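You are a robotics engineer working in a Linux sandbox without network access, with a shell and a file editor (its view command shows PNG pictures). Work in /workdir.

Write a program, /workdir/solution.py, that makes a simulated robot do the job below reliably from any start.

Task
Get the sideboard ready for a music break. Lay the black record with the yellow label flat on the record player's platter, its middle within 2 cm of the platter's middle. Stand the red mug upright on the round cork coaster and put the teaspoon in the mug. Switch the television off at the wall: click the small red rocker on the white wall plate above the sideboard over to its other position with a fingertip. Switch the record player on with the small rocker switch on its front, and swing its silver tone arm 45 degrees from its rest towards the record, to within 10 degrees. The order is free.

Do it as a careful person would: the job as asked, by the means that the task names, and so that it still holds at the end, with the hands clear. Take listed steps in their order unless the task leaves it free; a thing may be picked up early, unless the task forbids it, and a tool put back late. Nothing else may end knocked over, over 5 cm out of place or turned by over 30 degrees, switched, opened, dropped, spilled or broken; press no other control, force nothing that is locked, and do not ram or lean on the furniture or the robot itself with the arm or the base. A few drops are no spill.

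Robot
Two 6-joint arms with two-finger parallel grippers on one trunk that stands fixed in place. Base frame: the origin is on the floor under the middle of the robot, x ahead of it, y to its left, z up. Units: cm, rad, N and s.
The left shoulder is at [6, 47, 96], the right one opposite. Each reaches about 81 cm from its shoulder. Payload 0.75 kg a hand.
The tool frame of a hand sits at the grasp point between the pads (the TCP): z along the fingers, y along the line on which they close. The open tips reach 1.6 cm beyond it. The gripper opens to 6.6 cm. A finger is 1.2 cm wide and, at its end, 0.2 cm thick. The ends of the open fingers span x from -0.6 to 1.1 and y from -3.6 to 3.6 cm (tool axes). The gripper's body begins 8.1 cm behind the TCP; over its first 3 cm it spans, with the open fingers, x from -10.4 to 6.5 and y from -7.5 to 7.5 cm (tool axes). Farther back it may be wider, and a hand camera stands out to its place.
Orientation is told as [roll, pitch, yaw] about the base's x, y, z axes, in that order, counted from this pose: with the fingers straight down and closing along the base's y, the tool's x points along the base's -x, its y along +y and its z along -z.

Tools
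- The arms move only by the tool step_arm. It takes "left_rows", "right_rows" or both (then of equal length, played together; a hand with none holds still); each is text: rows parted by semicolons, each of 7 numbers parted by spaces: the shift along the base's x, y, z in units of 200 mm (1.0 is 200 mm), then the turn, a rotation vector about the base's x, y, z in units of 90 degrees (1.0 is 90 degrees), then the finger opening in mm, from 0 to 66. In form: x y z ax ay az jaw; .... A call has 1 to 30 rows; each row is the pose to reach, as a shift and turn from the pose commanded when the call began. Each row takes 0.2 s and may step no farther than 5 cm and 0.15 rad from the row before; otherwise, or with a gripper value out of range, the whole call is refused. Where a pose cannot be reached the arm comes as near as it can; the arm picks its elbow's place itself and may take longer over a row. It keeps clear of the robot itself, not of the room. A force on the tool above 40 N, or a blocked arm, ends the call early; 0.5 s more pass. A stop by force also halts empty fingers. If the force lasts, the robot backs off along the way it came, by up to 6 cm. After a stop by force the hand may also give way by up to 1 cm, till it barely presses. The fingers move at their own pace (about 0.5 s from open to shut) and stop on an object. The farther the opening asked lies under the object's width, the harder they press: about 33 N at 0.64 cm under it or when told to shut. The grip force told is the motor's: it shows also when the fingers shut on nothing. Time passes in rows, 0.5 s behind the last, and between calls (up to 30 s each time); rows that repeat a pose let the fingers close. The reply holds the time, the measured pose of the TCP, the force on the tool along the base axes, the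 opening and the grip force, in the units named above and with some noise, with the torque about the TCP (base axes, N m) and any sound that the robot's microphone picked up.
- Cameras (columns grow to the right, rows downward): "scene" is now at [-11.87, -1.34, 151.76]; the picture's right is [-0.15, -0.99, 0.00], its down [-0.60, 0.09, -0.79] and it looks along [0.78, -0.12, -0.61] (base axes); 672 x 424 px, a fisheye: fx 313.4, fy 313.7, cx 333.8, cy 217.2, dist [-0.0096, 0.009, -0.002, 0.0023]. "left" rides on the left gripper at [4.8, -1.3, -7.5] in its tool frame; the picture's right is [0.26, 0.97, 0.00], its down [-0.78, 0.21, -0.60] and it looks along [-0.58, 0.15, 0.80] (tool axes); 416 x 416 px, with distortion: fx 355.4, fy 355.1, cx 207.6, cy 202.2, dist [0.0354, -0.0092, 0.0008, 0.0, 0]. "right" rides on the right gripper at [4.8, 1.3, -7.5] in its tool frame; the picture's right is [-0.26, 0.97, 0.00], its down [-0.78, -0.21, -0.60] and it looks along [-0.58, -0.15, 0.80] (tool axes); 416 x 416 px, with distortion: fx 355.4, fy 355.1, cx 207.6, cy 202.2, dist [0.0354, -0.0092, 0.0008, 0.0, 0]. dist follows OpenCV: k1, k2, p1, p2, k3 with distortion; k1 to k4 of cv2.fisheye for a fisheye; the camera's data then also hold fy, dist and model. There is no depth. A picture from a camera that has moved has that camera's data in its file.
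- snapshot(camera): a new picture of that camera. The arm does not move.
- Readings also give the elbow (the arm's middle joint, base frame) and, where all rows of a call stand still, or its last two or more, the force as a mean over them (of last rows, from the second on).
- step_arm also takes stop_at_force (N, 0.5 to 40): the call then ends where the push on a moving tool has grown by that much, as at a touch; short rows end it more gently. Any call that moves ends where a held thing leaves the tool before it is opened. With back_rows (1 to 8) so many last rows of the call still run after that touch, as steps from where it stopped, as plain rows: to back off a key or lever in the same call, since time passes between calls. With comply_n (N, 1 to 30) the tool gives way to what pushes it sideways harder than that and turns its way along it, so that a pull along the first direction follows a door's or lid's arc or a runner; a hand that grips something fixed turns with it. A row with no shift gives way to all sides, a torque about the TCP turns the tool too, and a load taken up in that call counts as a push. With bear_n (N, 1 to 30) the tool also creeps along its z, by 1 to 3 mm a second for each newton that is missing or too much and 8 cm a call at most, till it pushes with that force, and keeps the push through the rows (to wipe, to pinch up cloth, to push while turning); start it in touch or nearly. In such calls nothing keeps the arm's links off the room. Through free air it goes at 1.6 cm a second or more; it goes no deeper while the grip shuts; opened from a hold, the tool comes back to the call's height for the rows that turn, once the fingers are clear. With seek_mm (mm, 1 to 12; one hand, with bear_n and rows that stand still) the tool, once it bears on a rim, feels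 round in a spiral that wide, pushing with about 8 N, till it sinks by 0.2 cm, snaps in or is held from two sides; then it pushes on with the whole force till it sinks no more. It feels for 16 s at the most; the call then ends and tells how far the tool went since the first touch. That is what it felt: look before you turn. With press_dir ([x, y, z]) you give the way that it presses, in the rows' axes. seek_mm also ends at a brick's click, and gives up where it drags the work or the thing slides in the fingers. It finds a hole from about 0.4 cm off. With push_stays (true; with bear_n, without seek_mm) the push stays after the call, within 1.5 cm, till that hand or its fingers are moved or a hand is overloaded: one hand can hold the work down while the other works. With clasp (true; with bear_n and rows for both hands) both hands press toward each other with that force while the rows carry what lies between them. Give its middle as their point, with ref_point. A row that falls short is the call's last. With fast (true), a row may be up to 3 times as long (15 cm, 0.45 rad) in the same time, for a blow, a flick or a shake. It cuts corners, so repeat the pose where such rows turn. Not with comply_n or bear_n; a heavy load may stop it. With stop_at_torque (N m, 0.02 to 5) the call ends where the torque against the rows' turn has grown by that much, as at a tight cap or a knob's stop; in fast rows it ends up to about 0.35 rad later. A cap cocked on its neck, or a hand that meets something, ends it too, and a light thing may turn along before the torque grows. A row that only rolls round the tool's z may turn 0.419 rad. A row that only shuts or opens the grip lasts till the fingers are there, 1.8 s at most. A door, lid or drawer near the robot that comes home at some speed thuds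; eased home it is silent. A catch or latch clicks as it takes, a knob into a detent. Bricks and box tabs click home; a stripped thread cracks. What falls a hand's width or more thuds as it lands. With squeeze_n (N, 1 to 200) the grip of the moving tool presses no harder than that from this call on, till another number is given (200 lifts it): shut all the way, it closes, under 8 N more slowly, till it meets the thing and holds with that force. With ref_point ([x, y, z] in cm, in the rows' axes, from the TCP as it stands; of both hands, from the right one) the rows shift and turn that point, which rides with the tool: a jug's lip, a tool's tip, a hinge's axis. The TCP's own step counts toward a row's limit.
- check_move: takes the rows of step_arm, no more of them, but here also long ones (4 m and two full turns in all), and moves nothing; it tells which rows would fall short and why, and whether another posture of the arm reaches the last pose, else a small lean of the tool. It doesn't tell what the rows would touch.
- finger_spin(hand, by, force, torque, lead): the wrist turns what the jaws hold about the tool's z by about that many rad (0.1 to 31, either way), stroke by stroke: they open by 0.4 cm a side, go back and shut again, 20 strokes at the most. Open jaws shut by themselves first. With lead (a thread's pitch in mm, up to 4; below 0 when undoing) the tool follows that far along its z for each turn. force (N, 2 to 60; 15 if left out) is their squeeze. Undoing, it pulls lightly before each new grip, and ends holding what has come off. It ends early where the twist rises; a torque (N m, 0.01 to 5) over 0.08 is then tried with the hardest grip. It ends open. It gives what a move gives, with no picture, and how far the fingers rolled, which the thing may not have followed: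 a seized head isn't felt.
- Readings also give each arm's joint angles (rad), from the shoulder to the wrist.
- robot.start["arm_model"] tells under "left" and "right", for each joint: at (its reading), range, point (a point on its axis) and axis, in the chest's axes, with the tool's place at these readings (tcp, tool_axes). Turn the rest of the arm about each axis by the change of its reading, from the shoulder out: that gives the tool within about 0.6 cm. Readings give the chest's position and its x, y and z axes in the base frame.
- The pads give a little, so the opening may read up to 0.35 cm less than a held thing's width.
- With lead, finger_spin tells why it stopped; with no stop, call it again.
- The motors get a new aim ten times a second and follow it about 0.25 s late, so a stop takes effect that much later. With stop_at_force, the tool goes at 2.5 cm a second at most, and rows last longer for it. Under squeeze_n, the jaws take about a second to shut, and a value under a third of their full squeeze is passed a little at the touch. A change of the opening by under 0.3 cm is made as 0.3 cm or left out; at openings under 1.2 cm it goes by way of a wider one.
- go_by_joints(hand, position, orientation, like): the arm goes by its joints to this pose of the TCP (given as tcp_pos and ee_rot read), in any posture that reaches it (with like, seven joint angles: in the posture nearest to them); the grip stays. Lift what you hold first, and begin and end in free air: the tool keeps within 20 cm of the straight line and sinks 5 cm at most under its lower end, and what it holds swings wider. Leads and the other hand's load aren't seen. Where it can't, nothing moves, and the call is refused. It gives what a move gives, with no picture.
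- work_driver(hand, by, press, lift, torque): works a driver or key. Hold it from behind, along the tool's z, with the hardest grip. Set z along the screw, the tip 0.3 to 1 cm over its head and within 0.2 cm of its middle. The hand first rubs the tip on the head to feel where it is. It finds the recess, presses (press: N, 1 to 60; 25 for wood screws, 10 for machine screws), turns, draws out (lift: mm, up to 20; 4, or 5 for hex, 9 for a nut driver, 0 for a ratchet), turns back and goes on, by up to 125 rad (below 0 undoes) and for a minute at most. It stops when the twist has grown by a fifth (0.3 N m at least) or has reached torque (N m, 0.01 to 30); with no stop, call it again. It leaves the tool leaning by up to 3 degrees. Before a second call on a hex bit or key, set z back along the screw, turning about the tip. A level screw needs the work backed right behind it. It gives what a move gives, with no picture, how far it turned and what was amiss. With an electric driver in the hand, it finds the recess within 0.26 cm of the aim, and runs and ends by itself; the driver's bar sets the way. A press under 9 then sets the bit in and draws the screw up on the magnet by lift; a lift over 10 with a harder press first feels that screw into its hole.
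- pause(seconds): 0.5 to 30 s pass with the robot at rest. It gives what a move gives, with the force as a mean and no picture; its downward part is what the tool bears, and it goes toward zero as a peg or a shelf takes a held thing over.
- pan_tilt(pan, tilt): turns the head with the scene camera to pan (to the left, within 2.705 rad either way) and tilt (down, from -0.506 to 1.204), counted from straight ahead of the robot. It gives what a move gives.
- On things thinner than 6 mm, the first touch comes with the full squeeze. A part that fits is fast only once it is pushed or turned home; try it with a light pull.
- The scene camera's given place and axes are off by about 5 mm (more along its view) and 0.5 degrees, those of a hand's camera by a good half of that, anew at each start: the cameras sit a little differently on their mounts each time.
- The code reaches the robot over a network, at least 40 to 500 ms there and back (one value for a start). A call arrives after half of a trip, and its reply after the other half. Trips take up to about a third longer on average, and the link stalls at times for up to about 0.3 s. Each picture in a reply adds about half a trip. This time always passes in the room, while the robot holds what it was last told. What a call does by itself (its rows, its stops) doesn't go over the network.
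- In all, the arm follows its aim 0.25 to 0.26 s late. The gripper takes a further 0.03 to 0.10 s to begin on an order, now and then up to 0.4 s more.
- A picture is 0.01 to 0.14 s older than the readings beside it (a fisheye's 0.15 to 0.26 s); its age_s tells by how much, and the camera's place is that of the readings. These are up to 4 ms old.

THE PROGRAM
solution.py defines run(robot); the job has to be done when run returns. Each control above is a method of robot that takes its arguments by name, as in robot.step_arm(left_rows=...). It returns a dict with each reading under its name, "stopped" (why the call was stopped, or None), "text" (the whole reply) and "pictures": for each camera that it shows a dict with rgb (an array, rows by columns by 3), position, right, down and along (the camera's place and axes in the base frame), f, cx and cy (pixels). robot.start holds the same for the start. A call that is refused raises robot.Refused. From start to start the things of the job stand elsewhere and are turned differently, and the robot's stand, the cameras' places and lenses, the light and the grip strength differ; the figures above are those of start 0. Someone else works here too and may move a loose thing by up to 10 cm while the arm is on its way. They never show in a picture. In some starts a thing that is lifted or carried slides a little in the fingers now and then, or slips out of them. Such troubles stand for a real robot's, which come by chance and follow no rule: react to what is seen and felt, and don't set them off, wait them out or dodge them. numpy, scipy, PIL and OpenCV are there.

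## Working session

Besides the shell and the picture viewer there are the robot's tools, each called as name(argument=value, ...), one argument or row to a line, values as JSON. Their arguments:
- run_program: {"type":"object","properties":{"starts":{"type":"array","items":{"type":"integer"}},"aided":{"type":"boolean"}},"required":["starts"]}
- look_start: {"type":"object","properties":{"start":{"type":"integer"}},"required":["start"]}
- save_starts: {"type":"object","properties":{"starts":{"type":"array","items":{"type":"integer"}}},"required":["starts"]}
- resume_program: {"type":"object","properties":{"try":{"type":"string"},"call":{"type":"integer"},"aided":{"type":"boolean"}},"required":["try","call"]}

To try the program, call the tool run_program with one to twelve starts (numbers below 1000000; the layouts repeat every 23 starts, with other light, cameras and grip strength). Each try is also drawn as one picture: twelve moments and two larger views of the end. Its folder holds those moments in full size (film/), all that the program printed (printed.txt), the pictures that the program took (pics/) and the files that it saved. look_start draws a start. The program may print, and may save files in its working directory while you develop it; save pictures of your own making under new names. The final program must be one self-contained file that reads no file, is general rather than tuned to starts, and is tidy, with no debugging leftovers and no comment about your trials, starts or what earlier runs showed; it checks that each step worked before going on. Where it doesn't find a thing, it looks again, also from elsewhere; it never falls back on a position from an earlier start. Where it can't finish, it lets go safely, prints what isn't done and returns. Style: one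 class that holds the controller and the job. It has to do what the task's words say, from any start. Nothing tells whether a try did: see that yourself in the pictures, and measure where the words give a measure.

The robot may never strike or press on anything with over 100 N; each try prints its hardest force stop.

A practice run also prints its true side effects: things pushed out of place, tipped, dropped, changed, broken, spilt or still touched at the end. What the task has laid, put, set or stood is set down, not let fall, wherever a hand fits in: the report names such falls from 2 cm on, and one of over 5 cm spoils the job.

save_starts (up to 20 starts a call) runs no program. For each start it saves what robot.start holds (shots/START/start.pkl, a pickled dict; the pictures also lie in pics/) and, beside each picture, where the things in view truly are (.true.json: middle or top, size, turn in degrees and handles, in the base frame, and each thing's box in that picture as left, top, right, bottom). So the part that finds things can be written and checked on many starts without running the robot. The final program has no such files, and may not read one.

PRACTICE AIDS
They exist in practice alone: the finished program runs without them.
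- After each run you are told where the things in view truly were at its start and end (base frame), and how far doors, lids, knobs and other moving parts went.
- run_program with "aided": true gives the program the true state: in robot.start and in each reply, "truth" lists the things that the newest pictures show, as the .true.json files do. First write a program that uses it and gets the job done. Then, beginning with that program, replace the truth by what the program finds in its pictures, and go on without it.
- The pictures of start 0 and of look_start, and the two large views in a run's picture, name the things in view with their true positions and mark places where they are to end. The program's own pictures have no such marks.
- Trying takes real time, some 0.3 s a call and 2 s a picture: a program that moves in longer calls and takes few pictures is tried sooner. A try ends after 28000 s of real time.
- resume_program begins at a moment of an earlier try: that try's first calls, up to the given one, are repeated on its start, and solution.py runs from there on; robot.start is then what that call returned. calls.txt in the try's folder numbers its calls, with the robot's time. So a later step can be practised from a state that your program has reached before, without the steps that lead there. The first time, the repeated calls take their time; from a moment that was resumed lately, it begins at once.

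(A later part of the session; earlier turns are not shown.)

run_program(
  starts=[118,119,122,124,127,136],
)

```text
start 118: the program ran to its end; ended at 529 s after 208 calls; force stops 1, the hardest at 40 N; side effects: none; picture: runs/014_start118/film.png
truly, at the start (base frame, cm): sea songs record middle [60.0, -31.0, 78.1], turned 90.0 degrees; record player platter top [52.4, 16.0, 76.4], turned 90.0 degrees; red mug middle [39.5, -50.4, 73.5], turned -7.0 degrees; cork coaster middle [51.9, -11.9, 69.3], turned 4.0 degrees; teaspoon middle [44.8, -25.1, 69.3], turned -52.0 degrees; television fused spur switch middle [75.4, -29.3, 96.8], turned to 12.0 degrees (shut -12.0, open 12.0); record player switch middle [38.9, 0.0, 72.4], turned to -12.0 degrees (shut -12.0, open 12.0); tone arm middle [50.9, 0.0, 77.7], turned to 0.0 degrees (shut 0.0, open 55.0); platter middle [52.4, 16.0, 75.8], turned to 0.0 degrees (shut 0.0, open 360.0); record player middle [52.4, 12.0, 72.9], turned -90.0 degrees; radio middle [54.4, -56.0, 85.5], turned -90.0 degrees; volume dial middle [47.4, -59.0, 73.5], turned to 0.0 degrees (shut 0.0, open 240.0); jar candle middle [60.0, -31.0, 73.5], turned 90.0 degrees
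truly, at the end (base frame, cm): sea songs record middle [52.1, 15.4, 76.5], turned 139.0 degrees; record player platter top [52.4, 16.0, 76.4], turned 71.0 degrees; red mug middle [53.9, -11.4, 74.1], turned 38.0 degrees; cork coaster middle [51.9, -11.9, 69.3], turned 4.0 degrees; teaspoon middle [52.1, -35.3, 69.3], turned -20.0 degrees; record player switch middle [38.9, 0.0, 72.4], turned to 12.0 degrees (shut -12.0, open 12.0); tone arm middle [54.0, 7.2, 77.7], turned to 45.9 degrees (shut 0.0, open 55.0); television button middle [70.9, -64.0, 110.5], slid to -0.0 (shut 0.0, open 0.2); volume dial middle [47.4, -59.0, 73.5], turned to 0.0 degrees (shut 0.0, open 240.0); house blend capsule middle [40.0, -58.0, 70.3], turned 90.0 degrees; tuning dial middle [47.4, -65.0, 73.5], turned to 0.0 degrees (shut 0.0, open 270.0); radio middle [54.4, -56.0, 85.5], turned -90.0 degrees
truly, parts that move: television fused spur switch turns from -12 (shut) to 12 (open) degrees: 12 at the start, -12 to 12 on the way, -12 at the end; record player switch turns from -12 (shut) to 12 (open) degrees: -12 at the start, -12 to 12 on the way, 12 at the end; tone arm turns from 0 (shut) to 55 (open) degrees: 0 at the start, 0 to 45.9 on the way, 45.9 at the end; platter turns from 0 (shut) to 360 (open) degrees: 0 at the start, -2551.9 to 0.3 on the way, -2551.9 at the end; volume dial turns from 0 (shut) to 240 (open) degrees: 0 at the start, 0 to 0 on the way, 0 at the end; tuning dial turns from 0 (shut) to 270 (open) degrees: 0 at the start, 0 to 0 on the way, 0 at the end; television button slides from 0 (shut) to 2 (open) mm: -0 at the start, -0 to -0 on the way, -0 at the end; left games cupboard door turns from 0 (shut) to 95 (open) degrees: 0 at the start, 0 to 0 on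 the way, 0 at the end
Trouble: the right arm was stopped (right hand): the held thing left the tool; the commanded pose is now the measured one
Trouble: the right arm was stopped (right hand): the held thing left the tool; the commanded pose is now the measured one
Trouble: neither arm can bring the spoon to the mug
Trouble: neither arm can bring the spoon to the mug
Trouble: neither arm can bring the spoon to the mug
Trouble: neither arm can bring the spoon to the mug
Trouble: neither arm can bring the spoon to the mug
Trouble: neither arm can bring the spoon to the mug
Not done: put the teaspoon in the mug (neither arm can bring the spoon to the mug).

start 119: the program ran to its end; ended at 361 s after 187 calls; force stops 0; side effects: none; picture: runs/014_start119/film.png
truly, at the start (base frame, cm): sea songs record middle [60.0, -31.0, 78.1], turned 90.0 degrees; record player platter top [52.4, 16.0, 76.4], turned 90.0 degrees; red mug middle [40.2, -45.8, 73.5], turned 53.0 degrees; cork coaster middle [51.6, -15.5, 69.3], turned -157.0 degrees; teaspoon middle [44.8, -27.3, 69.3], turned -113.0 degrees; television fused spur switch middle [75.4, -29.3, 96.8], turned to 12.0 degrees (shut -12.0, open 12.0); record player switch middle [38.9, 0.0, 72.4], turned to -12.0 degrees (shut -12.0, open 12.0); tone arm middle [50.9, 0.0, 77.7], turned to 0.0 degrees (shut 0.0, open 55.0); platter middle [52.4, 16.0, 75.8], turned to 0.0 degrees (shut 0.0, open 360.0); record player middle [52.4, 12.0, 72.9], turned -90.0 degrees; jar candle middle [60.0, -31.0, 73.5], turned 90.0 degrees
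truly, at the end (base frame, cm): sea songs record middle [53.0, 15.7, 76.5], turned -53.0 degrees; record player platter top [52.4, 16.0, 76.4], turned -111.0 degrees; red mug middle [52.5, -14.3, 74.1], turned 70.0 degrees; cork coaster middle [51.6, -15.5, 69.3], turned -157.0 degrees; teaspoon middle [52.4, -13.6, 76.3], turned 177.0 degrees; record player switch middle [38.9, 0.0, 72.4], turned to 12.0 degrees (shut -12.0, open 12.0); tone arm middle [53.8, 7.0, 77.7], turned to 44.6 degrees (shut 0.0, open 55.0); television button middle [70.9, -64.0, 110.5], slid to -0.0 (shut 0.0, open 0.2); volume dial middle [47.4, -59.0, 73.5], turned to 0.0 degrees (shut 0.0, open 240.0); tuning dial middle [47.4, -65.0, 73.5], turned to 0.0 degrees (shut 0.0, open 270.0); house blend capsule middle [40.0, -58.0, 70.3], turned 90.0 degrees; radio middle [54.4, -56.0, 85.5], turned -90.0 degrees
truly, parts that move: television fused spur switch turns from -12 (shut) to 12 (open) degrees: 12 at the start, -12 to 12 on the way, -12 at the end; record player switch turns from -12 (shut) to 12 (open) degrees: -12 at the start, -12 to 12 on the way, 12 at the end; tone arm turns from 0 (shut) to 55 (open) degrees: 0 at the start, 0 to 44.6 on the way, 44.6 at the end; platter turns from 0 (shut) to 360 (open) degrees: 0 at the start, -15160.1 to 6.1 on the way, -15160.1 at the end; volume dial turns from 0 (shut) to 240 (open) degrees: 0 at the start, 0 to 0 on the way, 0 at the end; tuning dial turns from 0 (shut) to 270 (open) degrees: 0 at the start, 0 to 0 on the way, 0 at the end; television button slides from 0 (shut) to 2 (open) mm: -0 at the start, -0 to -0 on the way, -0 at the end; left games cupboard door turns from 0 (shut) to 95 (open) degrees: 0 at the start, 0 to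 0 on the way, 0 at the end

start 122: the program ran to its end; ended at 250 s after 162 calls; force stops 1, the hardest at 40 N; side effects: none; picture: runs/014_start122/film.png
truly, at the start (base frame, cm): sea songs record middle [65.0, -31.0, 78.1], turned 90.0 degrees; record player platter top [57.4, 16.0, 76.4], turned 90.0 degrees; red mug middle [45.0, -46.4, 73.5], turned -134.0 degrees; cork coaster middle [63.4, -13.6, 69.3], turned -66.0 degrees; teaspoon middle [45.8, -29.2, 69.3], turned 39.0 degrees; record player switch middle [43.9, 0.0, 72.4], turned to -12.0 degrees (shut -12.0, open 12.0); tone arm middle [55.9, 0.0, 77.7], turned to 0.0 degrees (shut 0.0, open 55.0); platter middle [57.4, 16.0, 75.8], turned to 0.0 degrees (shut 0.0, open 360.0); record player middle [57.4, 12.0, 72.9], turned -90.0 degrees
truly, at the end (base frame, cm): sea songs record middle [57.2, 15.7, 76.5], turned 166.0 degrees; record player platter top [57.4, 16.0, 76.4], turned 99.0 degrees; red mug middle [62.1, -14.9, 74.1], turned -134.0 degrees; cork coaster middle [63.4, -13.6, 69.3], turned -66.0 degrees; teaspoon middle [65.4, -14.0, 76.2], turned 79.0 degrees; record player switch middle [43.9, 0.0, 72.4], turned to 12.0 degrees (shut -12.0, open 12.0); tone arm middle [58.7, 6.9, 77.7], turned to 43.9 degrees (shut 0.0, open 55.0); house blend capsule middle [45.0, -58.0, 70.3], turned 90.0 degrees; volume dial middle [52.4, -59.0, 73.5], turned to 0.0 degrees (shut 0.0, open 240.0); tuning dial middle [52.4, -65.0, 73.5], turned to 0.0 degrees (shut 0.0, open 270.0)
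truly, parts that move: record player switch turns from -12 (shut) to 12 (open) degrees: -12 at the start, -12 to 12 on the way, 12 at the end; tone arm turns from 0 (shut) to 55 (open) degrees: 0 at the start, 0 to 43.9 on the way, 43.9 at the end; platter turns from 0 (shut) to 360 (open) degrees: 0 at the start, -2958.8 to 1 on the way, -2958.8 at the end; tuning dial turns from 0 (shut) to 270 (open) degrees: 0 at the start, 0 to 0 on the way, 0 at the end; volume dial turns from 0 (shut) to 240 (open) degrees: 0 at the start, 0 to 0 on the way, 0 at the end; television button slides from 0 (shut) to 2 (open) mm: -0 at the start, -0 to -0 on the way, -0 at the end; left games cupboard door turns from 0 (shut) to 95 (open) degrees: 0 at the start, 0 to 0 on the way, 0 at the end; record drawer slides from 0 (shut) to 300 (open) mm: 0 at the start, 0 to 0 on the way, 0 at the end

start 124: the program ran to its end; ended at 229 s after 143 calls; force stops 0; side effects: none; picture: runs/014_start124/film.png
truly, at the start (base frame, cm): sea songs record middle [60.0, -31.0, 78.1], turned 90.0 degrees; record player platter top [52.4, 16.0, 76.4], turned 90.0 degrees; red mug middle [39.6, -32.1, 73.5], turned 146.0 degrees; cork coaster middle [60.6, -19.1, 69.3], turned -73.0 degrees; teaspoon middle [45.3, -13.6, 69.3], turned 64.0 degrees; television fused spur switch middle [75.4, -29.3, 96.8], turned to 12.0 degrees (shut -12.0, open 12.0); record player switch middle [38.9, 0.0, 72.4], turned to -12.0 degrees (shut -12.0, open 12.0); tone arm middle [50.9, 0.0, 77.7], turned to 0.0 degrees (shut 0.0, open 55.0); platter middle [52.4, 16.0, 75.8], turned to 0.0 degrees (shut 0.0, open 360.0); record player middle [52.4, 12.0, 72.9], turned -90.0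 degrees
truly, at the end (base frame, cm): sea songs record middle [52.5, 15.9, 76.5], turned -93.0 degrees; record player platter top [52.4, 16.0, 76.4], turned -168.0 degrees; red mug middle [59.3, -19.6, 74.1], turned -156.0 degrees; cork coaster middle [60.6, -19.1, 69.3], turned -73.0 degrees; teaspoon middle [62.6, -18.1, 76.1], turned 114.0 degrees; record player switch middle [38.9, 0.0, 72.4], turned to 12.0 degrees (shut -12.0, open 12.0); tone arm middle [53.8, 7.0, 77.7], turned to 44.6 degrees (shut 0.0, open 55.0); television button middle [70.9, -64.0, 110.5], slid to -0.0 (shut 0.0, open 0.2); volume dial middle [47.4, -59.0, 73.5], turned to 0.0 degrees (shut 0.0, open 240.0); tuning dial middle [47.4, -65.0, 73.5], turned to 0.0 degrees (shut 0.0, open 270.0); house blend capsule middle [40.0, -58.0, 70.3], turned 90.0 degrees; radio middle [54.4, -56.0, 85.5], turned -90.0 degrees
truly, parts that move: television fused spur switch turns from -12 (shut) to 12 (open) degrees: 12 at the start, -12 to 12 on the way, -12 at the end; record player switch turns from -12 (shut) to 12 (open) degrees: -12 at the start, -12 to 12 on the way, 12 at the end; tone arm turns from 0 (shut) to 55 (open) degrees: 0 at the start, 0 to 44.6 on the way, 44.6 at the end; platter turns from 0 (shut) to 360 (open) degrees: 0 at the start, -2569.2 to 0.5 on the way, -2569.2 at the end; volume dial turns from 0 (shut) to 240 (open) degrees: 0 at the start, 0 to 0 on the way, 0 at the end; tuning dial turns from 0 (shut) to 270 (open) degrees: 0 at the start, 0 to 0 on the way, 0 at the end; television button slides from 0 (shut) to 2 (open) mm: -0 at the start, -0 to -0 on the way, -0 at the end; left games cupboard door turns from 0 (shut) to 95 (open) degrees: 0 at the start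, 0 to 0 on the way, 0 at the end

start 127: the program ran to its end; ended at 293 s after 181 calls; force stops 0; side effects: none; picture: runs/014_start127/film.png
truly, at the start (base frame, cm): sea songs record middle [60.0, -31.0, 78.1], turned 90.0 degrees; record player platter top [52.4, 16.0, 76.4], turned 90.0 degrees; red mug middle [39.3, -45.4, 73.5], turned -165.0 degrees; cork coaster middle [57.6, -20.3, 69.3], turned 99.0 degrees; teaspoon middle [44.3, -21.1, 69.3], turned 82.0 degrees; television fused spur switch middle [75.4, -29.3, 96.8], turned to 12.0 degrees (shut -12.0, open 12.0); record player switch middle [38.9, 0.0, 72.4], turned to -12.0 degrees (shut -12.0, open 12.0); tone arm middle [50.9, 0.0, 77.7], turned to 0.0 degrees (shut 0.0, open 55.0); platter middle [52.4, 16.0, 75.8], turned to 0.0 degrees (shut 0.0, open 360.0); record player middle [52.4, 12.0, 72.9], turned -90.0 degrees
truly, at the end (base frame, cm): sea songs record middle [51.8, 16.1, 76.5], turned 137.0 degrees; record player platter top [52.4, 16.0, 76.4], turned 74.0 degrees; red mug middle [56.9, -22.0, 74.1], turned -108.0 degrees; cork coaster middle [57.6, -20.3, 69.3], turned 99.0 degrees; teaspoon middle [59.3, -20.1, 76.1], turned 101.0 degrees; record player switch middle [38.9, 0.0, 72.4], turned to 9.6 degrees (shut -12.0, open 12.0); tone arm middle [54.0, 7.1, 77.7], turned to 45.8 degrees (shut 0.0, open 55.0); television button middle [70.9, -64.0, 110.5], slid to -0.0 (shut 0.0, open 0.2); volume dial middle [47.4, -59.0, 73.5], turned to 0.0 degrees (shut 0.0, open 240.0); tuning dial middle [47.4, -65.0, 73.5], turned to 0.0 degrees (shut 0.0, open 270.0); house blend capsule middle [40.0, -58.0, 70.3], turned 90.0 degrees; radio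 middle [54.4, -56.0, 85.5], turned -90.0 degrees
truly, parts that move: television fused spur switch turns from -12 (shut) to 12 (open) degrees: 12 at the start, -12 to 12 on the way, -12 at the end; record player switch turns from -12 (shut) to 12 (open) degrees: -12 at the start, -12 to 9.6 on the way, 9.6 at the end; tone arm turns from 0 (shut) to 55 (open) degrees: 0 at the start, 0 to 45.8 on the way, 45.8 at the end; platter turns from 0 (shut) to 360 (open) degrees: 0 at the start, -3051.4 to 4.6 on the way, -3051.4 at the end; volume dial turns from 0 (shut) to 240 (open) degrees: 0 at the start, 0 to 0 on the way, 0 at the end; tuning dial turns from 0 (shut) to 270 (open) degrees: 0 at the start, 0 to 0 on the way, 0 at the end; television button slides from 0 (shut) to 2 (open) mm: -0 at the start, -0 to -0 on the way, -0 at the end; left games cupboard door turns from 0 (shut) to 95 (open) degrees: 0 at the start, 0 to 0 on the way, 0 at the end
Trouble: the right arm finds no clear way
Trouble: the right arm finds no clear way

start 136: the program ran to its end; ended at 247 s after 160 calls; force stops 1, the hardest at 40 N; side effects: none; picture: runs/014_start136/film.png
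truly, at the start (base frame, cm): sea songs record middle [60.0, -26.0, 78.1], turned 90.0 degrees; record player platter top [52.4, 21.0, 76.4], turned 90.0 degrees; red mug middle [39.4, -40.4, 73.5], turned -47.0 degrees; cork coaster middle [59.7, -14.9, 69.3], turned -176.0 degrees; teaspoon middle [44.6, -20.7, 69.3], turned -137.0 degrees; television fused spur switch middle [75.4, -24.3, 96.8], turned to 12.0 degrees (shut -12.0, open 12.0); record player switch middle [38.9, 5.0, 72.4], turned to -12.0 degrees (shut -12.0, open 12.0); tone arm middle [50.9, 5.0, 77.7], turned to 0.0 degrees (shut 0.0, open 55.0); platter middle [52.4, 21.0, 75.8], turned to 0.0 degrees (shut 0.0, open 360.0); record player middle [52.4, 17.0, 72.9], turned -90.0 degrees
truly, at the end (base frame, cm): sea songs record middle [52.0, 20.7, 76.5], turned 119.0 degrees; record player platter top [52.4, 21.0, 76.4], turned 50.0 degrees; red mug middle [60.5, -16.0, 74.1], turned -58.0 degrees; cork coaster middle [59.7, -14.9, 69.3], turned -176.0 degrees; record player switch middle [38.9, 5.0, 72.4], turned to 12.0 degrees (shut -12.0, open 12.0); tone arm middle [53.8, 11.9, 77.7], turned to 44.2 degrees (shut 0.0, open 55.0); television button middle [70.9, -59.0, 110.5], slid to -0.0 (shut 0.0, open 0.2); tuning dial middle [47.4, -60.0, 73.5], turned to 0.0 degrees (shut 0.0, open 270.0); volume dial middle [47.4, -54.0, 73.5], turned to 0.0 degrees (shut 0.0, open 240.0); house blend capsule middle [40.0, -53.0, 70.3], turned 90.0 degrees; radio middle [54.4, -51.0, 85.5], turned -90.0 degrees
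truly, parts that move: television fused spur switch turns from -12 (shut) to 12 (open) degrees: 12 at the start, -12 to 12 on the way, -12 at the end; record player switch turns from -12 (shut) to 12 (open) degrees: -12 at the start, -12 to 12 on the way, 12 at the end; tone arm turns from 0 (shut) to 55 (open) degrees: 0 at the start, 0 to 44.2 on the way, 44.2 at the end; platter turns from 0 (shut) to 360 (open) degrees: 0 at the start, -2745.6 to 2.7 on the way, -2745.6 at the end; tuning dial turns from 0 (shut) to 270 (open) degrees: 0 at the start, 0 to 0 on the way, 0 at the end; volume dial turns from 0 (shut) to 240 (open) degrees: 0 at the start, 0 to 0 on the way, 0 at the end; television button slides from 0 (shut) to 2 (open) mm: -0 at the start, -0 to -0 on the way, -0 at the end; left games cupboard door turns from 0 (shut) to 95 (open) degrees: 0 at the start, 0 to 0 on the way, 0 at the end
```

```bash
cd /workdir/dev; wc -l *.py; cat a_head.py
```

```text
   440 a_head.py
   332 b_model.py
    21 c1.py
    22 c2.py
   239 c_move.py
   478 d_job.py
   117 e1.py
   106 e2.py
    19 e3.py
    96 e4.py
   208 e5.py
    39 e6.py
     5 ed.py
    93 edge.py
    12 f2.py
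    30 fr.py
    15 k1.py
    14 k10.py
     4 k11.py
     7 k2.py
     7 k3.py
     9 k4.py
    10 k5.py
    10 k6.py
    17 k7.py
    18 k8.py
    16 k9.py
    69 kin.py
     9 mont.py
     7 o1.py
     9 o2.py
    21 o3.py
    36 o4.py
    17 o5.py
    36 off.py
     8 rv.py
    15 sheet.py
    18 t1.py
    36 t10.py
    15 t11.py
    24 t2.py
    31 t3.py
    19 t4.py
    15 t5.py
    37 t6.py
    14 t7.py
    45 t8.py
    28 t9.py
     8 tab.py
    70 tail_dev.py
     6 tail_t.py
     9 vw.py
    42 x1.py
    45 x2.py
    16 x3.py
  3089 total
"""Gets the sideboard ready for a music break.

The head camera finds the things. Outlines matched in every picture feed one Kalman filter
that holds the things' places and the errors of the arms and cameras. Each step is planned
with that model, looked at from close by, done and checked. Units: cm, rad, N.
"""
import itertools

import cv2
import numpy as np
from scipy import ndimage
from scipy.spatial import ConvexHull
from scipy.spatial.transform import Rotation

DEG = np.pi / 180
HANDS = ('right', 'left')
UP = np.array([0., 0., 1.])
BOARD = 69.0                    # height of the sideboard; the filter corrects the robot's stand


# ---------------------------------------------------------------- poses

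def frame(shift=(0, 0, 0), turn=(0, 0, 0)):
    """The 4 x 4 pose with this shift and rotation vector."""
    pose = np.eye(4)
    pose[:3, :3] = cv2.Rodrigues(np.array(turn, float))[0]
    pose[:3, 3] = shift
    return pose


def spin(axis, angle):
    """A turn about the x (0), y (1) or z (2) axis."""
    pose, i, j = np.eye(4), (axis + 1) % 3, (axis + 2) % 3
    pose[i, i] = pose[j, j] = np.cos(angle)
    pose[j, i], pose[i, j] = np.sin(angle), -np.sin(angle)
    return pose


def inverse(pose):
    out = np.eye(4)
    out[:3, :3] = pose[:3, :3].T
    out[:3, 3] = -out[:3, :3] @ pose[:3, 3]
    return out


def apply(pose, points):
    return np.asarray(points, float) @ pose[:3, :3].T + pose[:3, 3]


def turn_of(pose):
    return Rotation.from_matrix(pose[:3, :3]).as_rotvec()


def yaw_of(pose):
    return np.arctan2(pose[1, 0], pose[0, 0])


def lean_of(pose):
    return np.arccos(np.clip(pose[2, 2], -1, 1))


def wrap(angle):
    return (angle + np.pi) % (2 * np.pi) - np.pi


def unit(vectors):
    return vectors / (np.linalg.norm(vectors, axis=-1, keepdims=True) + 1e-12)


def raised(pose, height):
    return frame(height * UP) @ pose


def backed(pose, distance):
    return pose @ frame((0, 0, -distance))


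def pointing(place, azimuth, tilt, roll=0.0):
    """A tool pose: fingers tilted from straight down toward the azimuth, then rolled."""
    return frame(place) @ spin(2, azimuth) @ spin(1, np.pi - tilt) @ spin(2, roll)


def line(start, end, step=1.0):
    """Poses after start up to end, at most step cm and step times 3 degrees apart."""
    shift, turn = end[:3, 3] - start[:3, 3], turn_of(inverse(start) @ end)
    count = int(max(np.linalg.norm(shift), np.linalg.norm(turn) / (3 * DEG)) / step) + 1
    return [frame(shift * part) @ start @ frame(turn=turn * part)
            for part in np.arange(1, count + 1) / count]


# ---------------------------------------------------------------- the arms

SHOULDER = {'right': np.array([6., -47., 96.]), 'left': np.array([6., 47., 96.])}
JOINT_SIGN = {'right': np.ones(6), 'left': np.array([-1., 1, 1, -1, 1, -1])}
UPPER_ARM, FOREARM, WRIST_TO_TCP = np.array([5.955, 0., 30.]), 30.0, 20.0
JOINT_LOW = np.array([-3.054, -1.815, 0.035, -3.054, -1.833, -3.054])
JOINT_HIGH = np.array([3.054, 1.222, 3.107, 3.054, 2.199, 3.054])
PLAY = np.array([0.2] * 3 + [0.3 * DEG] * 3)        # of a tool, from pose to pose
WIDE = 6.6                                          # the jaws fully open
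PARKED = {'right': np.array([-0.4, -0.6, 2.0, 0, 1.3, 0]), 'left': np.array([0.3, -0.6, 2.0, 0, 1.3, 0])}
FLANGE = frame((WRIST_TO_TCP, 0, 0), (0, np.pi / 2, 0))


def links(hand, joints):
    """Poses of the elbow, the wrist and the tool."""
    elbow = frame(SHOULDER[hand]) @ spin(2, joints[0]) @ spin(1, joints[1]) @ frame(UPPER_ARM)
    wrist = elbow @ spin(1, joints[2] - np.pi / 2) @ frame((FOREARM, 0, 0))
    return elbow, wrist, wrist @ spin(0, joints[3]) @ spin(1, joints[4]) @ spin(0, joints[5]) @ FLANGE


def postures(hand, pose):
    """Joint angles that give this tool pose, with the wrist bent either way."""
    wrist = pose[:3, 3] - WRIST_TO_TCP * pose[:3, 2] - SHOULDER[hand]
    span, upper = np.linalg.norm(wrist), np.linalg.norm(UPPER_ARM)
    if not 5 < span < upper + FOREARM - 0.3:
        return []
    crank = np.arctan2(UPPER_ARM[0], UPPER_ARM[2])
    waist = np.arctan2(wrist[1], wrist[0])
    shoulder = (np.arccos(wrist[2] / span) - crank
                - np.arccos((upper ** 2 + span ** 2 - FOREARM ** 2) / (2 * upper * span)))
    elbow = np.pi + crank - np.arccos((upper ** 2 + FOREARM ** 2 - span ** 2) / (2 * upper * FOREARM))
    rest = (spin(2, waist) @ spin(1, shoulder + elbow - np.pi / 2)).T[:3, :3] @ pose[:3, :3] @ FLANGE[:3, :3].T
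    return [np.array([waist, shoulder, elbow, np.arctan2(side * rest[1, 0], -side * rest[2, 0]),
                      side * np.arccos(np.clip(rest[0, 0], -1, 1)),
                      np.arctan2(side * rest[0, 1], side * rest[0, 2])]) for side in (1, -1)]


def lags(hand, joints):
    """How far weight and friction keep the joints from their aim: after moving forward, and backward."""
    elbow, wrist, tool = ((link[:3, 3] - SHOULDER[hand]) @ spin(2, joints[0])[:3, 0] for link in links(hand, joints))
    levers = np.array([0, (wrist + tool) / 2, (wrist + tool) / 2 - elbow, 0, 0, 0]) / 100
    return np.array([(-0.18, -0.42, -0.35, -0.2, -0.2, -0.22) + levers * (0, 1.3, 0.7, 0, 0, 0),
                     (0.17, 0.1, 0.42, 0.22, 0.3, 0.25) + levers * (0, 5.1, 1.3, 0, 0, 0)]) * DEG


def comfort(joints):
    """1 for an easy posture, less near a joint's end, a straight wrist or a stretched elbow."""
    to_end = np.minimum(joints - JOINT_LOW, JOINT_HIGH - joints) / (0.3, 0.1, 0.3, 0.3, 0.25, 0.3)
    return min(1, *to_end, abs(joints[4]) / 0.5, (joints[2] - 0.3) / 0.6)


# ---------------------------------------------------------------- shapes

def ring(radius, z, x=0.0, y=0.0, count=40):
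    angles = np.arange(count) * 2 * np.pi / count
    return np.c_[x + radius * np.cos(angles), y + radius * np.sin(angles), np.full(count, z)]


def drum(radius, low, high, x=0.0, y=0.0):
    return np.vstack([ring(radius, low, x, y), ring(radius, high, x, y)])


def block(xs, ys, zs):
    return np.array(list(itertools.product(xs, ys, zs)), float)


def part(corners, cue=None, above=-np.inf):
    """A convex piece of a thing. Its outline is matched by the cue, above the given height."""
    planes = None
    if np.ptp(corners[:, 2]) > 0:
        planes = np.unique(ConvexHull(corners).equations.round(5), axis=0)
    return {'corners': corners, 'planes': planes, 'cue': cue, 'above': above}


def finger(side, opening, sections):
    """Corners of a finger's cross sections, in the tool frame."""
    return np.array([[x, side * (opening / 2 + y), z]
                     for z, back, front, thick in sections for x in (back, front) for y in (0, thick)])


def hand_points(opening):
    """Points on a gripper's surface, in the tool frame."""
    sections = np.vstack([FINGER, (FINGER[1:] + FINGER[:-1]) / 2])
    return np.vstack([GRIPPER_BODY, finger(1, opening, sections), finger(-1, opening, sections)])


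def hull_points(name, pose):
    """Some corners of a thing at this pose."""
    return apply(pose, np.vstack([piece['corners'][::1 + len(piece['corners']) // 30] for piece in SHAPES[name]]))


def gap(obstacles, points):
    """The least distance from the points to the solids; below zero inside one."""
    planes, firsts = obstacles
    return np.maximum.reduceat(points @ planes[:, :3].T + planes[:, 3], firsts, axis=1).min()


def spots(inside, reach=18.0):
    """The cells of a thing's own plan that lie inside a shape."""
    x, y = np.meshgrid(*[np.arange(-reach, reach + 0.01, CELL / 2)] * 2)
    return np.c_[x.ravel(), y.ravel()][inside(x, y).ravel()]


def disc(outer, inner=0.0):
    return spots(lambda x, y: (np.hypot(x, y) <= outer) & (np.hypot(x, y) >= inner))


def oblong(half_x, half_y):
    return spots(lambda x, y: (abs(x) <= half_x) & (abs(y) <= half_y))


# A finger's cross sections: z, least x, greatest x, thickness.
FINGER = np.array([[1.6, -0.49, 0.48, 0.24], [0.0, -0.7, 0.87, 0.7], [-2.0, -0.96, 1.37, 1.27],
                   [-3.7, -1.9, 2.0, 2.1], [-5.4, -3.2, 3.2, 3.5], [-8.1, -3.3, 3.3, 3.8]])
GRIPPER_BODY = np.vstack([block((-3, 3), np.linspace(-7.5, 7.5, 7), (-8.1, -11)),
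                          block((4.5, 6.5), (-2.5, 2.5), (-7.3, -10)),
                          block((-6.5, -10.4), (-2.4, 2.4), (-10, -14.5)),
                          *[ring(3.6, z, count=8) for z in (-13, -16.5, -20, -23)]])

# Each thing has its origin under its middle; rockers and the tone arm have theirs at the pivot.
RECORD_RADIUS, MUG_RADIUS, MUG_HEIGHT, COASTER_HEIGHT, SPOON_END = 8.6, 4.0, 9.0, 0.6, 6.5
PLATTER = np.array([0., 4., 7.4])                   # the middle of its top, on the player
TONE_PIVOT, TONE_PIN = np.array([8.5, -12., 8.]), np.array([-15.5, 0., 2.3])
PLAYER_ROCKER, ROCKER_THROW = np.array([-13.4, -12., 3.4]), 12 * DEG
ROCKER = block((-0.45, 0.27), (-0.73, 0.73), (-1.3, 1.3))
SHAPES = {
    'player': [part(block((-13, 13), (-17, 17), (0, 5.85)), 'dark', 5.0)],
    'platter': [part(drum(7.0, -1.55, -0.05)), part(ring(6.76, 0), 'dark')],
    'tone arm': [part(block((-16.9, 2.9), (-0.75, 0.75), (0, 1.3))),
                 part(block((-1.6, 1.6), (-1.6, 1.6), (-2.2, 1.3))),
                 part(drum(0.45, 1.3, 3.3, TONE_PIN[0]))],
    'record': [part(drum(RECORD_RADIUS, 0, 0.2), 'black'), part(ring(4.0, 0.22), 'yellow')],
    'jar': [part(drum(4.2, -9, -0.1))],
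    'mug': [part(np.vstack([ring(3.4, 0), drum(MUG_RADIUS, 0.9, MUG_HEIGHT)]), 'red', 0.8),
            part(ring(3.65, MUG_HEIGHT - 0.1), 'not red'),
            part(block((4, 7.3), (-0.7, 0.7), (2, 7.8)))],
    'coaster': [part(drum(4.7, 0, COASTER_HEIGHT - 0.35)), part(ring(4.78, 0.3), 'seam')],
    'spoon': [part(np.vstack([block([-SPOON_END], (-0.65, 0.65), (0, 0.25)),
                              block([2.8], (-0.27, 0.27), (0, 0.25))]), 'metal'),
              part(np.vstack([ring(1, 0.6) * (1.85, 1.25, 1), [[0, 0, 0]]]) + (4.7, 0, 0), 'metal')],
    'radio': [part(block((-7, 6), (-13.5, 13.5), (0, 14.5))), part(block((0, 5.5), (-13, 0), (14, 35)))],
    'wall plate': [part(block((0.3, 3), (-4.3, 4.3), (-4.3, 4.3))),
                   part(block((-0.7, 9), (-150, 150), (-60, -6))),       # plugs and cables
                   part(block((0.5, 9), (-150, 150), (-6, 60))),
                   part(block((-7, 9), (-150, 150), (11.5, 99)))],       # television
    'wall rocker': [part(ROCKER, 'red')],
    'player rocker': [part(ROCKER, 'white')],
    'room': [part(block((25, 150), (-150, 150), (0, BOARD))),
             part(block((-60, 19), (-70, 70), (0, 85))),                 # the robot's own trunk
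             part(block((-60, 2), (-25, 25), (0, 170))),
             *[part(block((-60, 150), (76 * side, 150 * side), (0, 170))) for side in (1, -1)]]}
SHAPES.update(dict.fromkeys(HANDS, [part(finger(side, WIDE, FINGER[:3]), 'dark', -1.2) for side in (1, -1)]))
LANDMARKS = ('player', 'platter', 'player rocker', 'wall rocker', 'record')

# Colour weights under which a part is brighter than what lies around it.
CUES = {'dark': (-0.3, -0.5, -0.2), 'seam': (-0.3, -0.5, -0.2), 'yellow': (0.6, 0.6, -0.6),
        'black': (-1, 0, 0.6), 'white': (0, 0.3, 0.7), 'red': (1, -1.55, 0), 'not red': (-1.3, 1.5, 0),
        'metal': (-1, 0, 1)}

# Seen from above: the yaws to try, and patches of (colour, height, cells, share that is enough).
CELL = 0.5
PLAN = np.stack(np.meshgrid(np.arange(22, 95, CELL), np.arange(-100, 70, CELL), indexing='ij'), -1)
PATTERNS = {
    'player': (np.arange(-24, 25, 3), [('brown', 5.8, oblong(13, 17), 1), ('brown', 0.5, oblong(13, 17), 1)]),
    'radio': (np.arange(-30, 31, 6), [('green', 14, oblong(5.5, 13), 1), ('pale', 1, oblong(5.5, 13), 1)]),
    'record': ([0], [('yellow', 0.2, disc(3.8), 1), ('black', 0.2, disc(8.2, 4.4), 0.8)]),
    'mug': ([0], [('white', 9, disc(3.5), 1), ('covered', 1, disc(3.9), 1), ('red', 3, disc(6), 0.1)]),
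    'coaster': ([0], [('cork', 0.5, disc(4.6), 1), ('wood', 0.5, disc(6.3, 5), 0.7)]),
    'spoon': (np.arange(0, 360, 7.5), [
        ('metal', 0.3, spots(lambda x, y: (abs(x + 1.9) < 4.6) & (abs(y) < 0.3)), 1),
        ('metal', 0.5, spots(lambda x, y: np.hypot((x - 4.7) / 1.8, y / 1.2) < 1), 1),
        ('bare', 0, spots(lambda x, y: (abs(x + 2.3) < 4.4) & (abs(y - 1.6) < 0.4)), 0.9),
        ('bare', 0, spots(lambda x, y: (abs(x + 2.3) < 4.4) & (abs(y + 1.6) < 0.4)), 0.9),
        ('bare', 0, spots(lambda x, y: (abs(np.hypot(x - 4.7, y) - 2.9) < 0.3) & (x > 4)), 0.8)])}


# ---------------------------------------------------------------- how things are taken and set down

TIP = 1.6                       # from the grasp point to the fingertips
RECORD_BITE = 2.0               # how far the fingertips reach in over the record's rim
MUG_FLOOR = 0.7
TOP_OF = {'coaster': COASTER_HEIGHT, 'platter': 0.0, 'free spot': 0.0}
HANDLE_LINE = np.array([[r, 0, z] for r, z in ((4.9, 7.3), (5.4, 7.3), (5.9, 7.1), (6.4, 6.6), (6.7, 5.8), (6.7, 4.5))])
SPOON_IN_MUG = np.linspace((4, 0, MUG_HEIGHT + 0.6), (5, 0, MUG_HEIGHT + 2), 9)       # what stands out of it
TONE_GOAL = 45 * DEG
ALL_ROUND = [(0, 0)] + list(itertools.product(range(-120, 121, 30), (15, 30, 45)))     # azimuth, tilt
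ASIDE = list(itertools.product((-55, -45, 45, 55), (45, 60, 75, 90)))
ABOVE = [sight for sight in ALL_ROUND if sight[1] <= 15]
GOES_TO = {'record': 'platter', 'mug': 'coaster', 'spoon': 'mug'}
JAWS_TO_TAKE = {'record': 4.0, 'mug': 3.6, 'spoon': 3.2}
JAWS_TO_LEAVE = {'record': 3.0, 'mug': 3.4, 'spoon': 2.6}
HELD_WIDTH = {'record': (-1, 0.6), 'mug': (0.15, 1.9), 'spoon': (0.45, 1.6)}


def grasps(name):
    """Ways to take a thing, as (liking, tool poses from a look to the grip), in its own frame."""
    if name == 'record':
        for azimuth, pitch, roll in itertools.product(np.arange(-90, 91, 10) * DEG, (3, 7, 12), (90, -90)):
            grip = pointing((RECORD_BITE - TIP - RECORD_RADIUS, 0, 0.3 + 0.08 * pitch), 0, (90 - pitch) * DEG, roll * DEG)
            yield -0.08 * pitch, [spin(2, azimuth) @ frame(shift) @ grip for shift in ((-6, 0, 3), (-3.7, 0, 0), (0, 0, 0))]
    elif name == 'mug':
        for around, side, tilt in itertools.product(np.arange(45, 316, 15) * DEG, (1, -1), (10, 22, 34, 46)):
            depth = 3.0 - 0.024 * tilt
            for roll in (0, np.pi):
                wall = pointing((MUG_RADIUS - 0.35, 0, MUG_HEIGHT - depth / 2), side * 90 * DEG, tilt * DEG, roll)
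                grip = spin(2, around) @ backed(wall, TIP - 0.4 * depth / np.cos(tilt * DEG))
                yield -(tilt / 40) ** 2, [raised(backed(grip, 4), 3), raised(backed(grip, 1), depth), grip]
    else:
        for tilt, roll in itertools.product(np.array([0, 12, 24, 36, -12, -24, -36]) * DEG, (0, np.pi)):
            grip = backed(pointing((2.4 - SPOON_END, 0, 0.5 * abs(np.sin(tilt)) - 0.1), 0, tilt, roll), TIP)
            yield -abs(tilt), [raised(backed(grip, 4), 1), raised(grip, 1.5), grip]


def in_hand(name, grip):
    """A thing's pose in the tool frame, once the fingers have shut at this pose in its own frame."""
    if name == 'record':
        side = np.sign(grip[2, 1]) * 90 * DEG
        grip = pointing((*grip[:2, 3], 0.1), np.arctan2(grip[1, 2], grip[0, 2]), 90 * DEG, side)
    return inverse(grip)


def placings(name, held, support):
    """Ways to set a thing down, as (liking, tool poses from above to the end), in its support's frame.

    The record lands far side first and lies down flat between the giving fingers. It stays
    as far short of the platter's middle as the fingers' room and the arm's reach demand.
    """
    grip = inverse(held)
    if support == 'platter':
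        from_rim = frame((RECORD_RADIUS, 0, 0)) @ spin(2, -np.arctan2(grip[1, 2], grip[0, 2])) @ grip
        for short, azimuth, pitch in itertools.product((0.6, 2.2, 3.8), np.arange(-45, 51, 5) * DEG, (26, 32, 38)):
            middle = -short * spin(2, 0.7 * azimuth)[:3, 0]
            rim = frame(middle) @ spin(2, azimuth) @ frame((-RECORD_RADIUS, 0, 0))
            yield -0.03 * pitch - 0.2 * short, [raised(rim, height) @ spin(1, angle * DEG) @ from_rim
                                                for height, angle in ((8.5, 12), (5.5, 17), (0.95, pitch))]
    elif support == 'mug':
        for azimuth, slope in itertools.product(np.arange(0, 360, 15) * DEG, np.array([72, 84, 96, 108]) * DEG):
            bowl = spin(2, azimuth) @ frame((2.5 * np.cos(slope), 0, MUG_FLOOR + 0.3)) @ spin(1, slope)
            yield abs(np.cos(slope)), [raised(bowl, height) @ frame((-SPOON_END, 0, -0.4)) @ grip for height in (11, 5, 0)]
    else:
        for yaw in (np.arange(0, 360, 15) if support == 'coaster' else np.array([0, 10, -10])) * DEG:
            yield 0, [frame((0, 0, TOP_OF[support] + height)) @ spin(2, yaw) @ grip for height in (4.5, 1.2, -0.2)]


# ---------------------------------------------------------------- pictures

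def project(picture, points):
    """Pixels of points given in the camera's own frame."""
    k = picture['dist']
    x, y, z = np.moveaxis(points, -1, 0)
    if picture['model'] == 'fisheye':
        off = np.hypot(x, y) + 1e-12
        angle = np.arctan2(off, z)
        scale = angle * np.polyval([k[3], k[2], k[1], k[0], 1], angle ** 2) / off
        u, v = x * scale, y * scale
    else:
        x, y = x / np.maximum(z, 1e-3), y / np.maximum(z, 1e-3)
        off = np.minimum(x * x + y * y, 2.0)
        scale = np.polyval([k[4], k[1], k[0], 1], off)
        u = x * scale + 2 * k[2] * x * y + k[3] * (off + 2 * x * x)
        v = y * scale + 2 * k[3] * x * y + k[2] * (off + 2 * y * y)
    return np.stack([picture['cx'] + picture['f'] * u, picture['cy'] + picture['fy'] * v], -1)


def ray_of(picture, pixel):
    """The direction, in the camera's own frame, that shows at this pixel."""
    ray = UP.copy()
    for _ in range(30):
        ray[:2] += (pixel - project(picture, ray)) / picture['f']
    return unit(ray)


def camera_of(picture):
    """The camera's pose as the robot reads it."""
    pose = frame(picture['position'])
    pose[:3, :3] = Rotation.from_matrix(np.array([picture[k] for k in ('right', 'down', 'along')]).T).as_matrix()
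    return pose


def sample(image, pixels, outside=0.0):
    return ndimage.map_coordinates(image, [pixels[..., 1], pixels[..., 0]], order=1, cval=outside)


def colour_classes(rgb):
    """How much each pixel looks like each material, measured against the sideboard's wood."""
    red, green, blue = np.moveaxis(rgb, -1, 0)
    traits = [rgb.mean(-1), (red - green) / (red + green + 10), (green - blue) / (green + blue + 10),
              (green - blue) / np.maximum(red - blue, 5)]
    oak = (traits[0] > 40) & (abs(traits[1] - 0.2) < 0.07) & (abs(traits[2] - 0.37) < 0.13)
    usual = [np.median(t[oak]) for t in traits] if oak.sum() > 500 else [70, 0.2, 0.36, 0.5]
    light, redness, yellowness, hue = traits[0] / usual[0], *[t - u for t, u in zip(traits[1:], usual[1:])]
    bare = (light > 0.45) & (abs(redness) < 0.07) & (abs(yellowness) < 0.11)
    cork = bare * np.clip(-hue / 0.045, 0, 1)
    pale = (light > 0.75) & (redness < -0.08) & (yellowness < -0.17)
    leaf = pale & (redness < -0.205) & (yellowness > -0.3)
    ruby = (redness > 0.12) & (light > 0.15) & (hue < -0.3)
    classes = {'bare': bare, 'wood': bare - cork, 'cork': cork, 'pale': pale, 'green': leaf,
               'white': pale & ~leaf, 'red': ruby, 'covered': ~bare, 'black': light < 0.35,
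               'brown': (light < 0.55) & (redness > -0.03),
               'yellow': (yellowness > 0.13) & (light > 0.9), 'metal': np.clip(-yellowness / 0.16 - 0.15, 0, 1) * (redness < 0.03)}
    return {name: image.astype(np.float32) for name, image in classes.items()}


def outline(corners, eye, spacing):
    """Points along a convex part's silhouette and its direction there; spacing is an angle."""
    rays = corners - eye
    axis = unit(unit(rays).mean(0))
    across = unit(np.cross(axis, np.eye(3)[np.argmin(abs(axis))]))
    if (rays @ axis).min() < 0.5:
        return np.zeros((0, 3)), np.zeros((0, 3))
    flat = np.c_[rays @ across, rays @ np.cross(axis, across)] / (rays @ axis)[:, None]
    order = cv2.convexHull(flat.astype(np.float32), returnPoints=False).ravel()
    loop = np.r_[order, order[0]]
    walked = np.r_[0, np.cumsum(np.linalg.norm(np.diff(flat[loop], axis=0), axis=1))]
    count = int(np.clip(walked[-1] / spacing, 20, 70))
    at = np.interp((np.arange(count) + 0.5) * walked[-1] / count, walked, np.arange(len(loop)))
    first, along = corners[loop[at.astype(int)]], np.diff(corners[loop], axis=0)[at.astype(int)]
    return first + along * (at % 1)[:, None], unit(along)


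def hidden_by(planes, points, eye, margin):
    """Which points a convex solid, grown by the margin, hides from the eye."""
    start = points @ planes[:, :3].T + planes[:, 3] - margin
    slope = (eye - points) @ planes[:, :3].T + 1e-9
    enter = np.where(slope < 0, -start / slope, -np.inf).max(1)
    leave = np.where(slope > 0, -start / slope, np.inf).min(1)
    return (enter < leave) & (enter > 0) & (enter < 1)


def edge_offsets(view, cues, pixels, normals, window):
    """How far along each normal the best edge lies, and whether there is one."""
    steps = np.arange(-window - 3, window + 3.01, 0.5)
    spread = np.stack([-normals[:, 1], normals[:, 0]], 1)[:, None] * np.array([-1.2, 0, 1.2])[:, None]
    lines = pixels[:, None, None] + spread[:, :, None] + steps[:, None] * normals[:, None, None]
    strength = np.zeros((len(pixels), len(steps) - 12))
    for cue in set(cues):
        value = sample(view['cues'][cue], lines[cues == cue]).mean(1)
        if cue == 'seam':
            strength[cues == cue] = 1.5 * (value[:, 6:-6] - np.maximum(value[:, :-12], value[:, 12:]))
        else:
            strength[cues == cue] = value[:, 4:-8] - value[:, 8:-4]
    steps = steps[6:-6]
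    strength *= sample(view['free'], lines[:, 1, 6:-6]) > 0.99
    best = np.argmax(strength * np.exp(-0.5 * (steps / window) ** 2), 1)
    rows, inner = np.arange(len(best)), np.clip(best, 1, len(steps) - 2)
    before, peak, after = (strength[rows, inner + k] for k in (-1, 0, 1))
    offset = steps[inner] + np.clip(0.25 * (before - after) / (before - 2 * peak + after - 1e-9), -0.5, 0.5)
    return offset, (best == inner) & (peak > 0.07) & (before > 0) & (after > 0)
```

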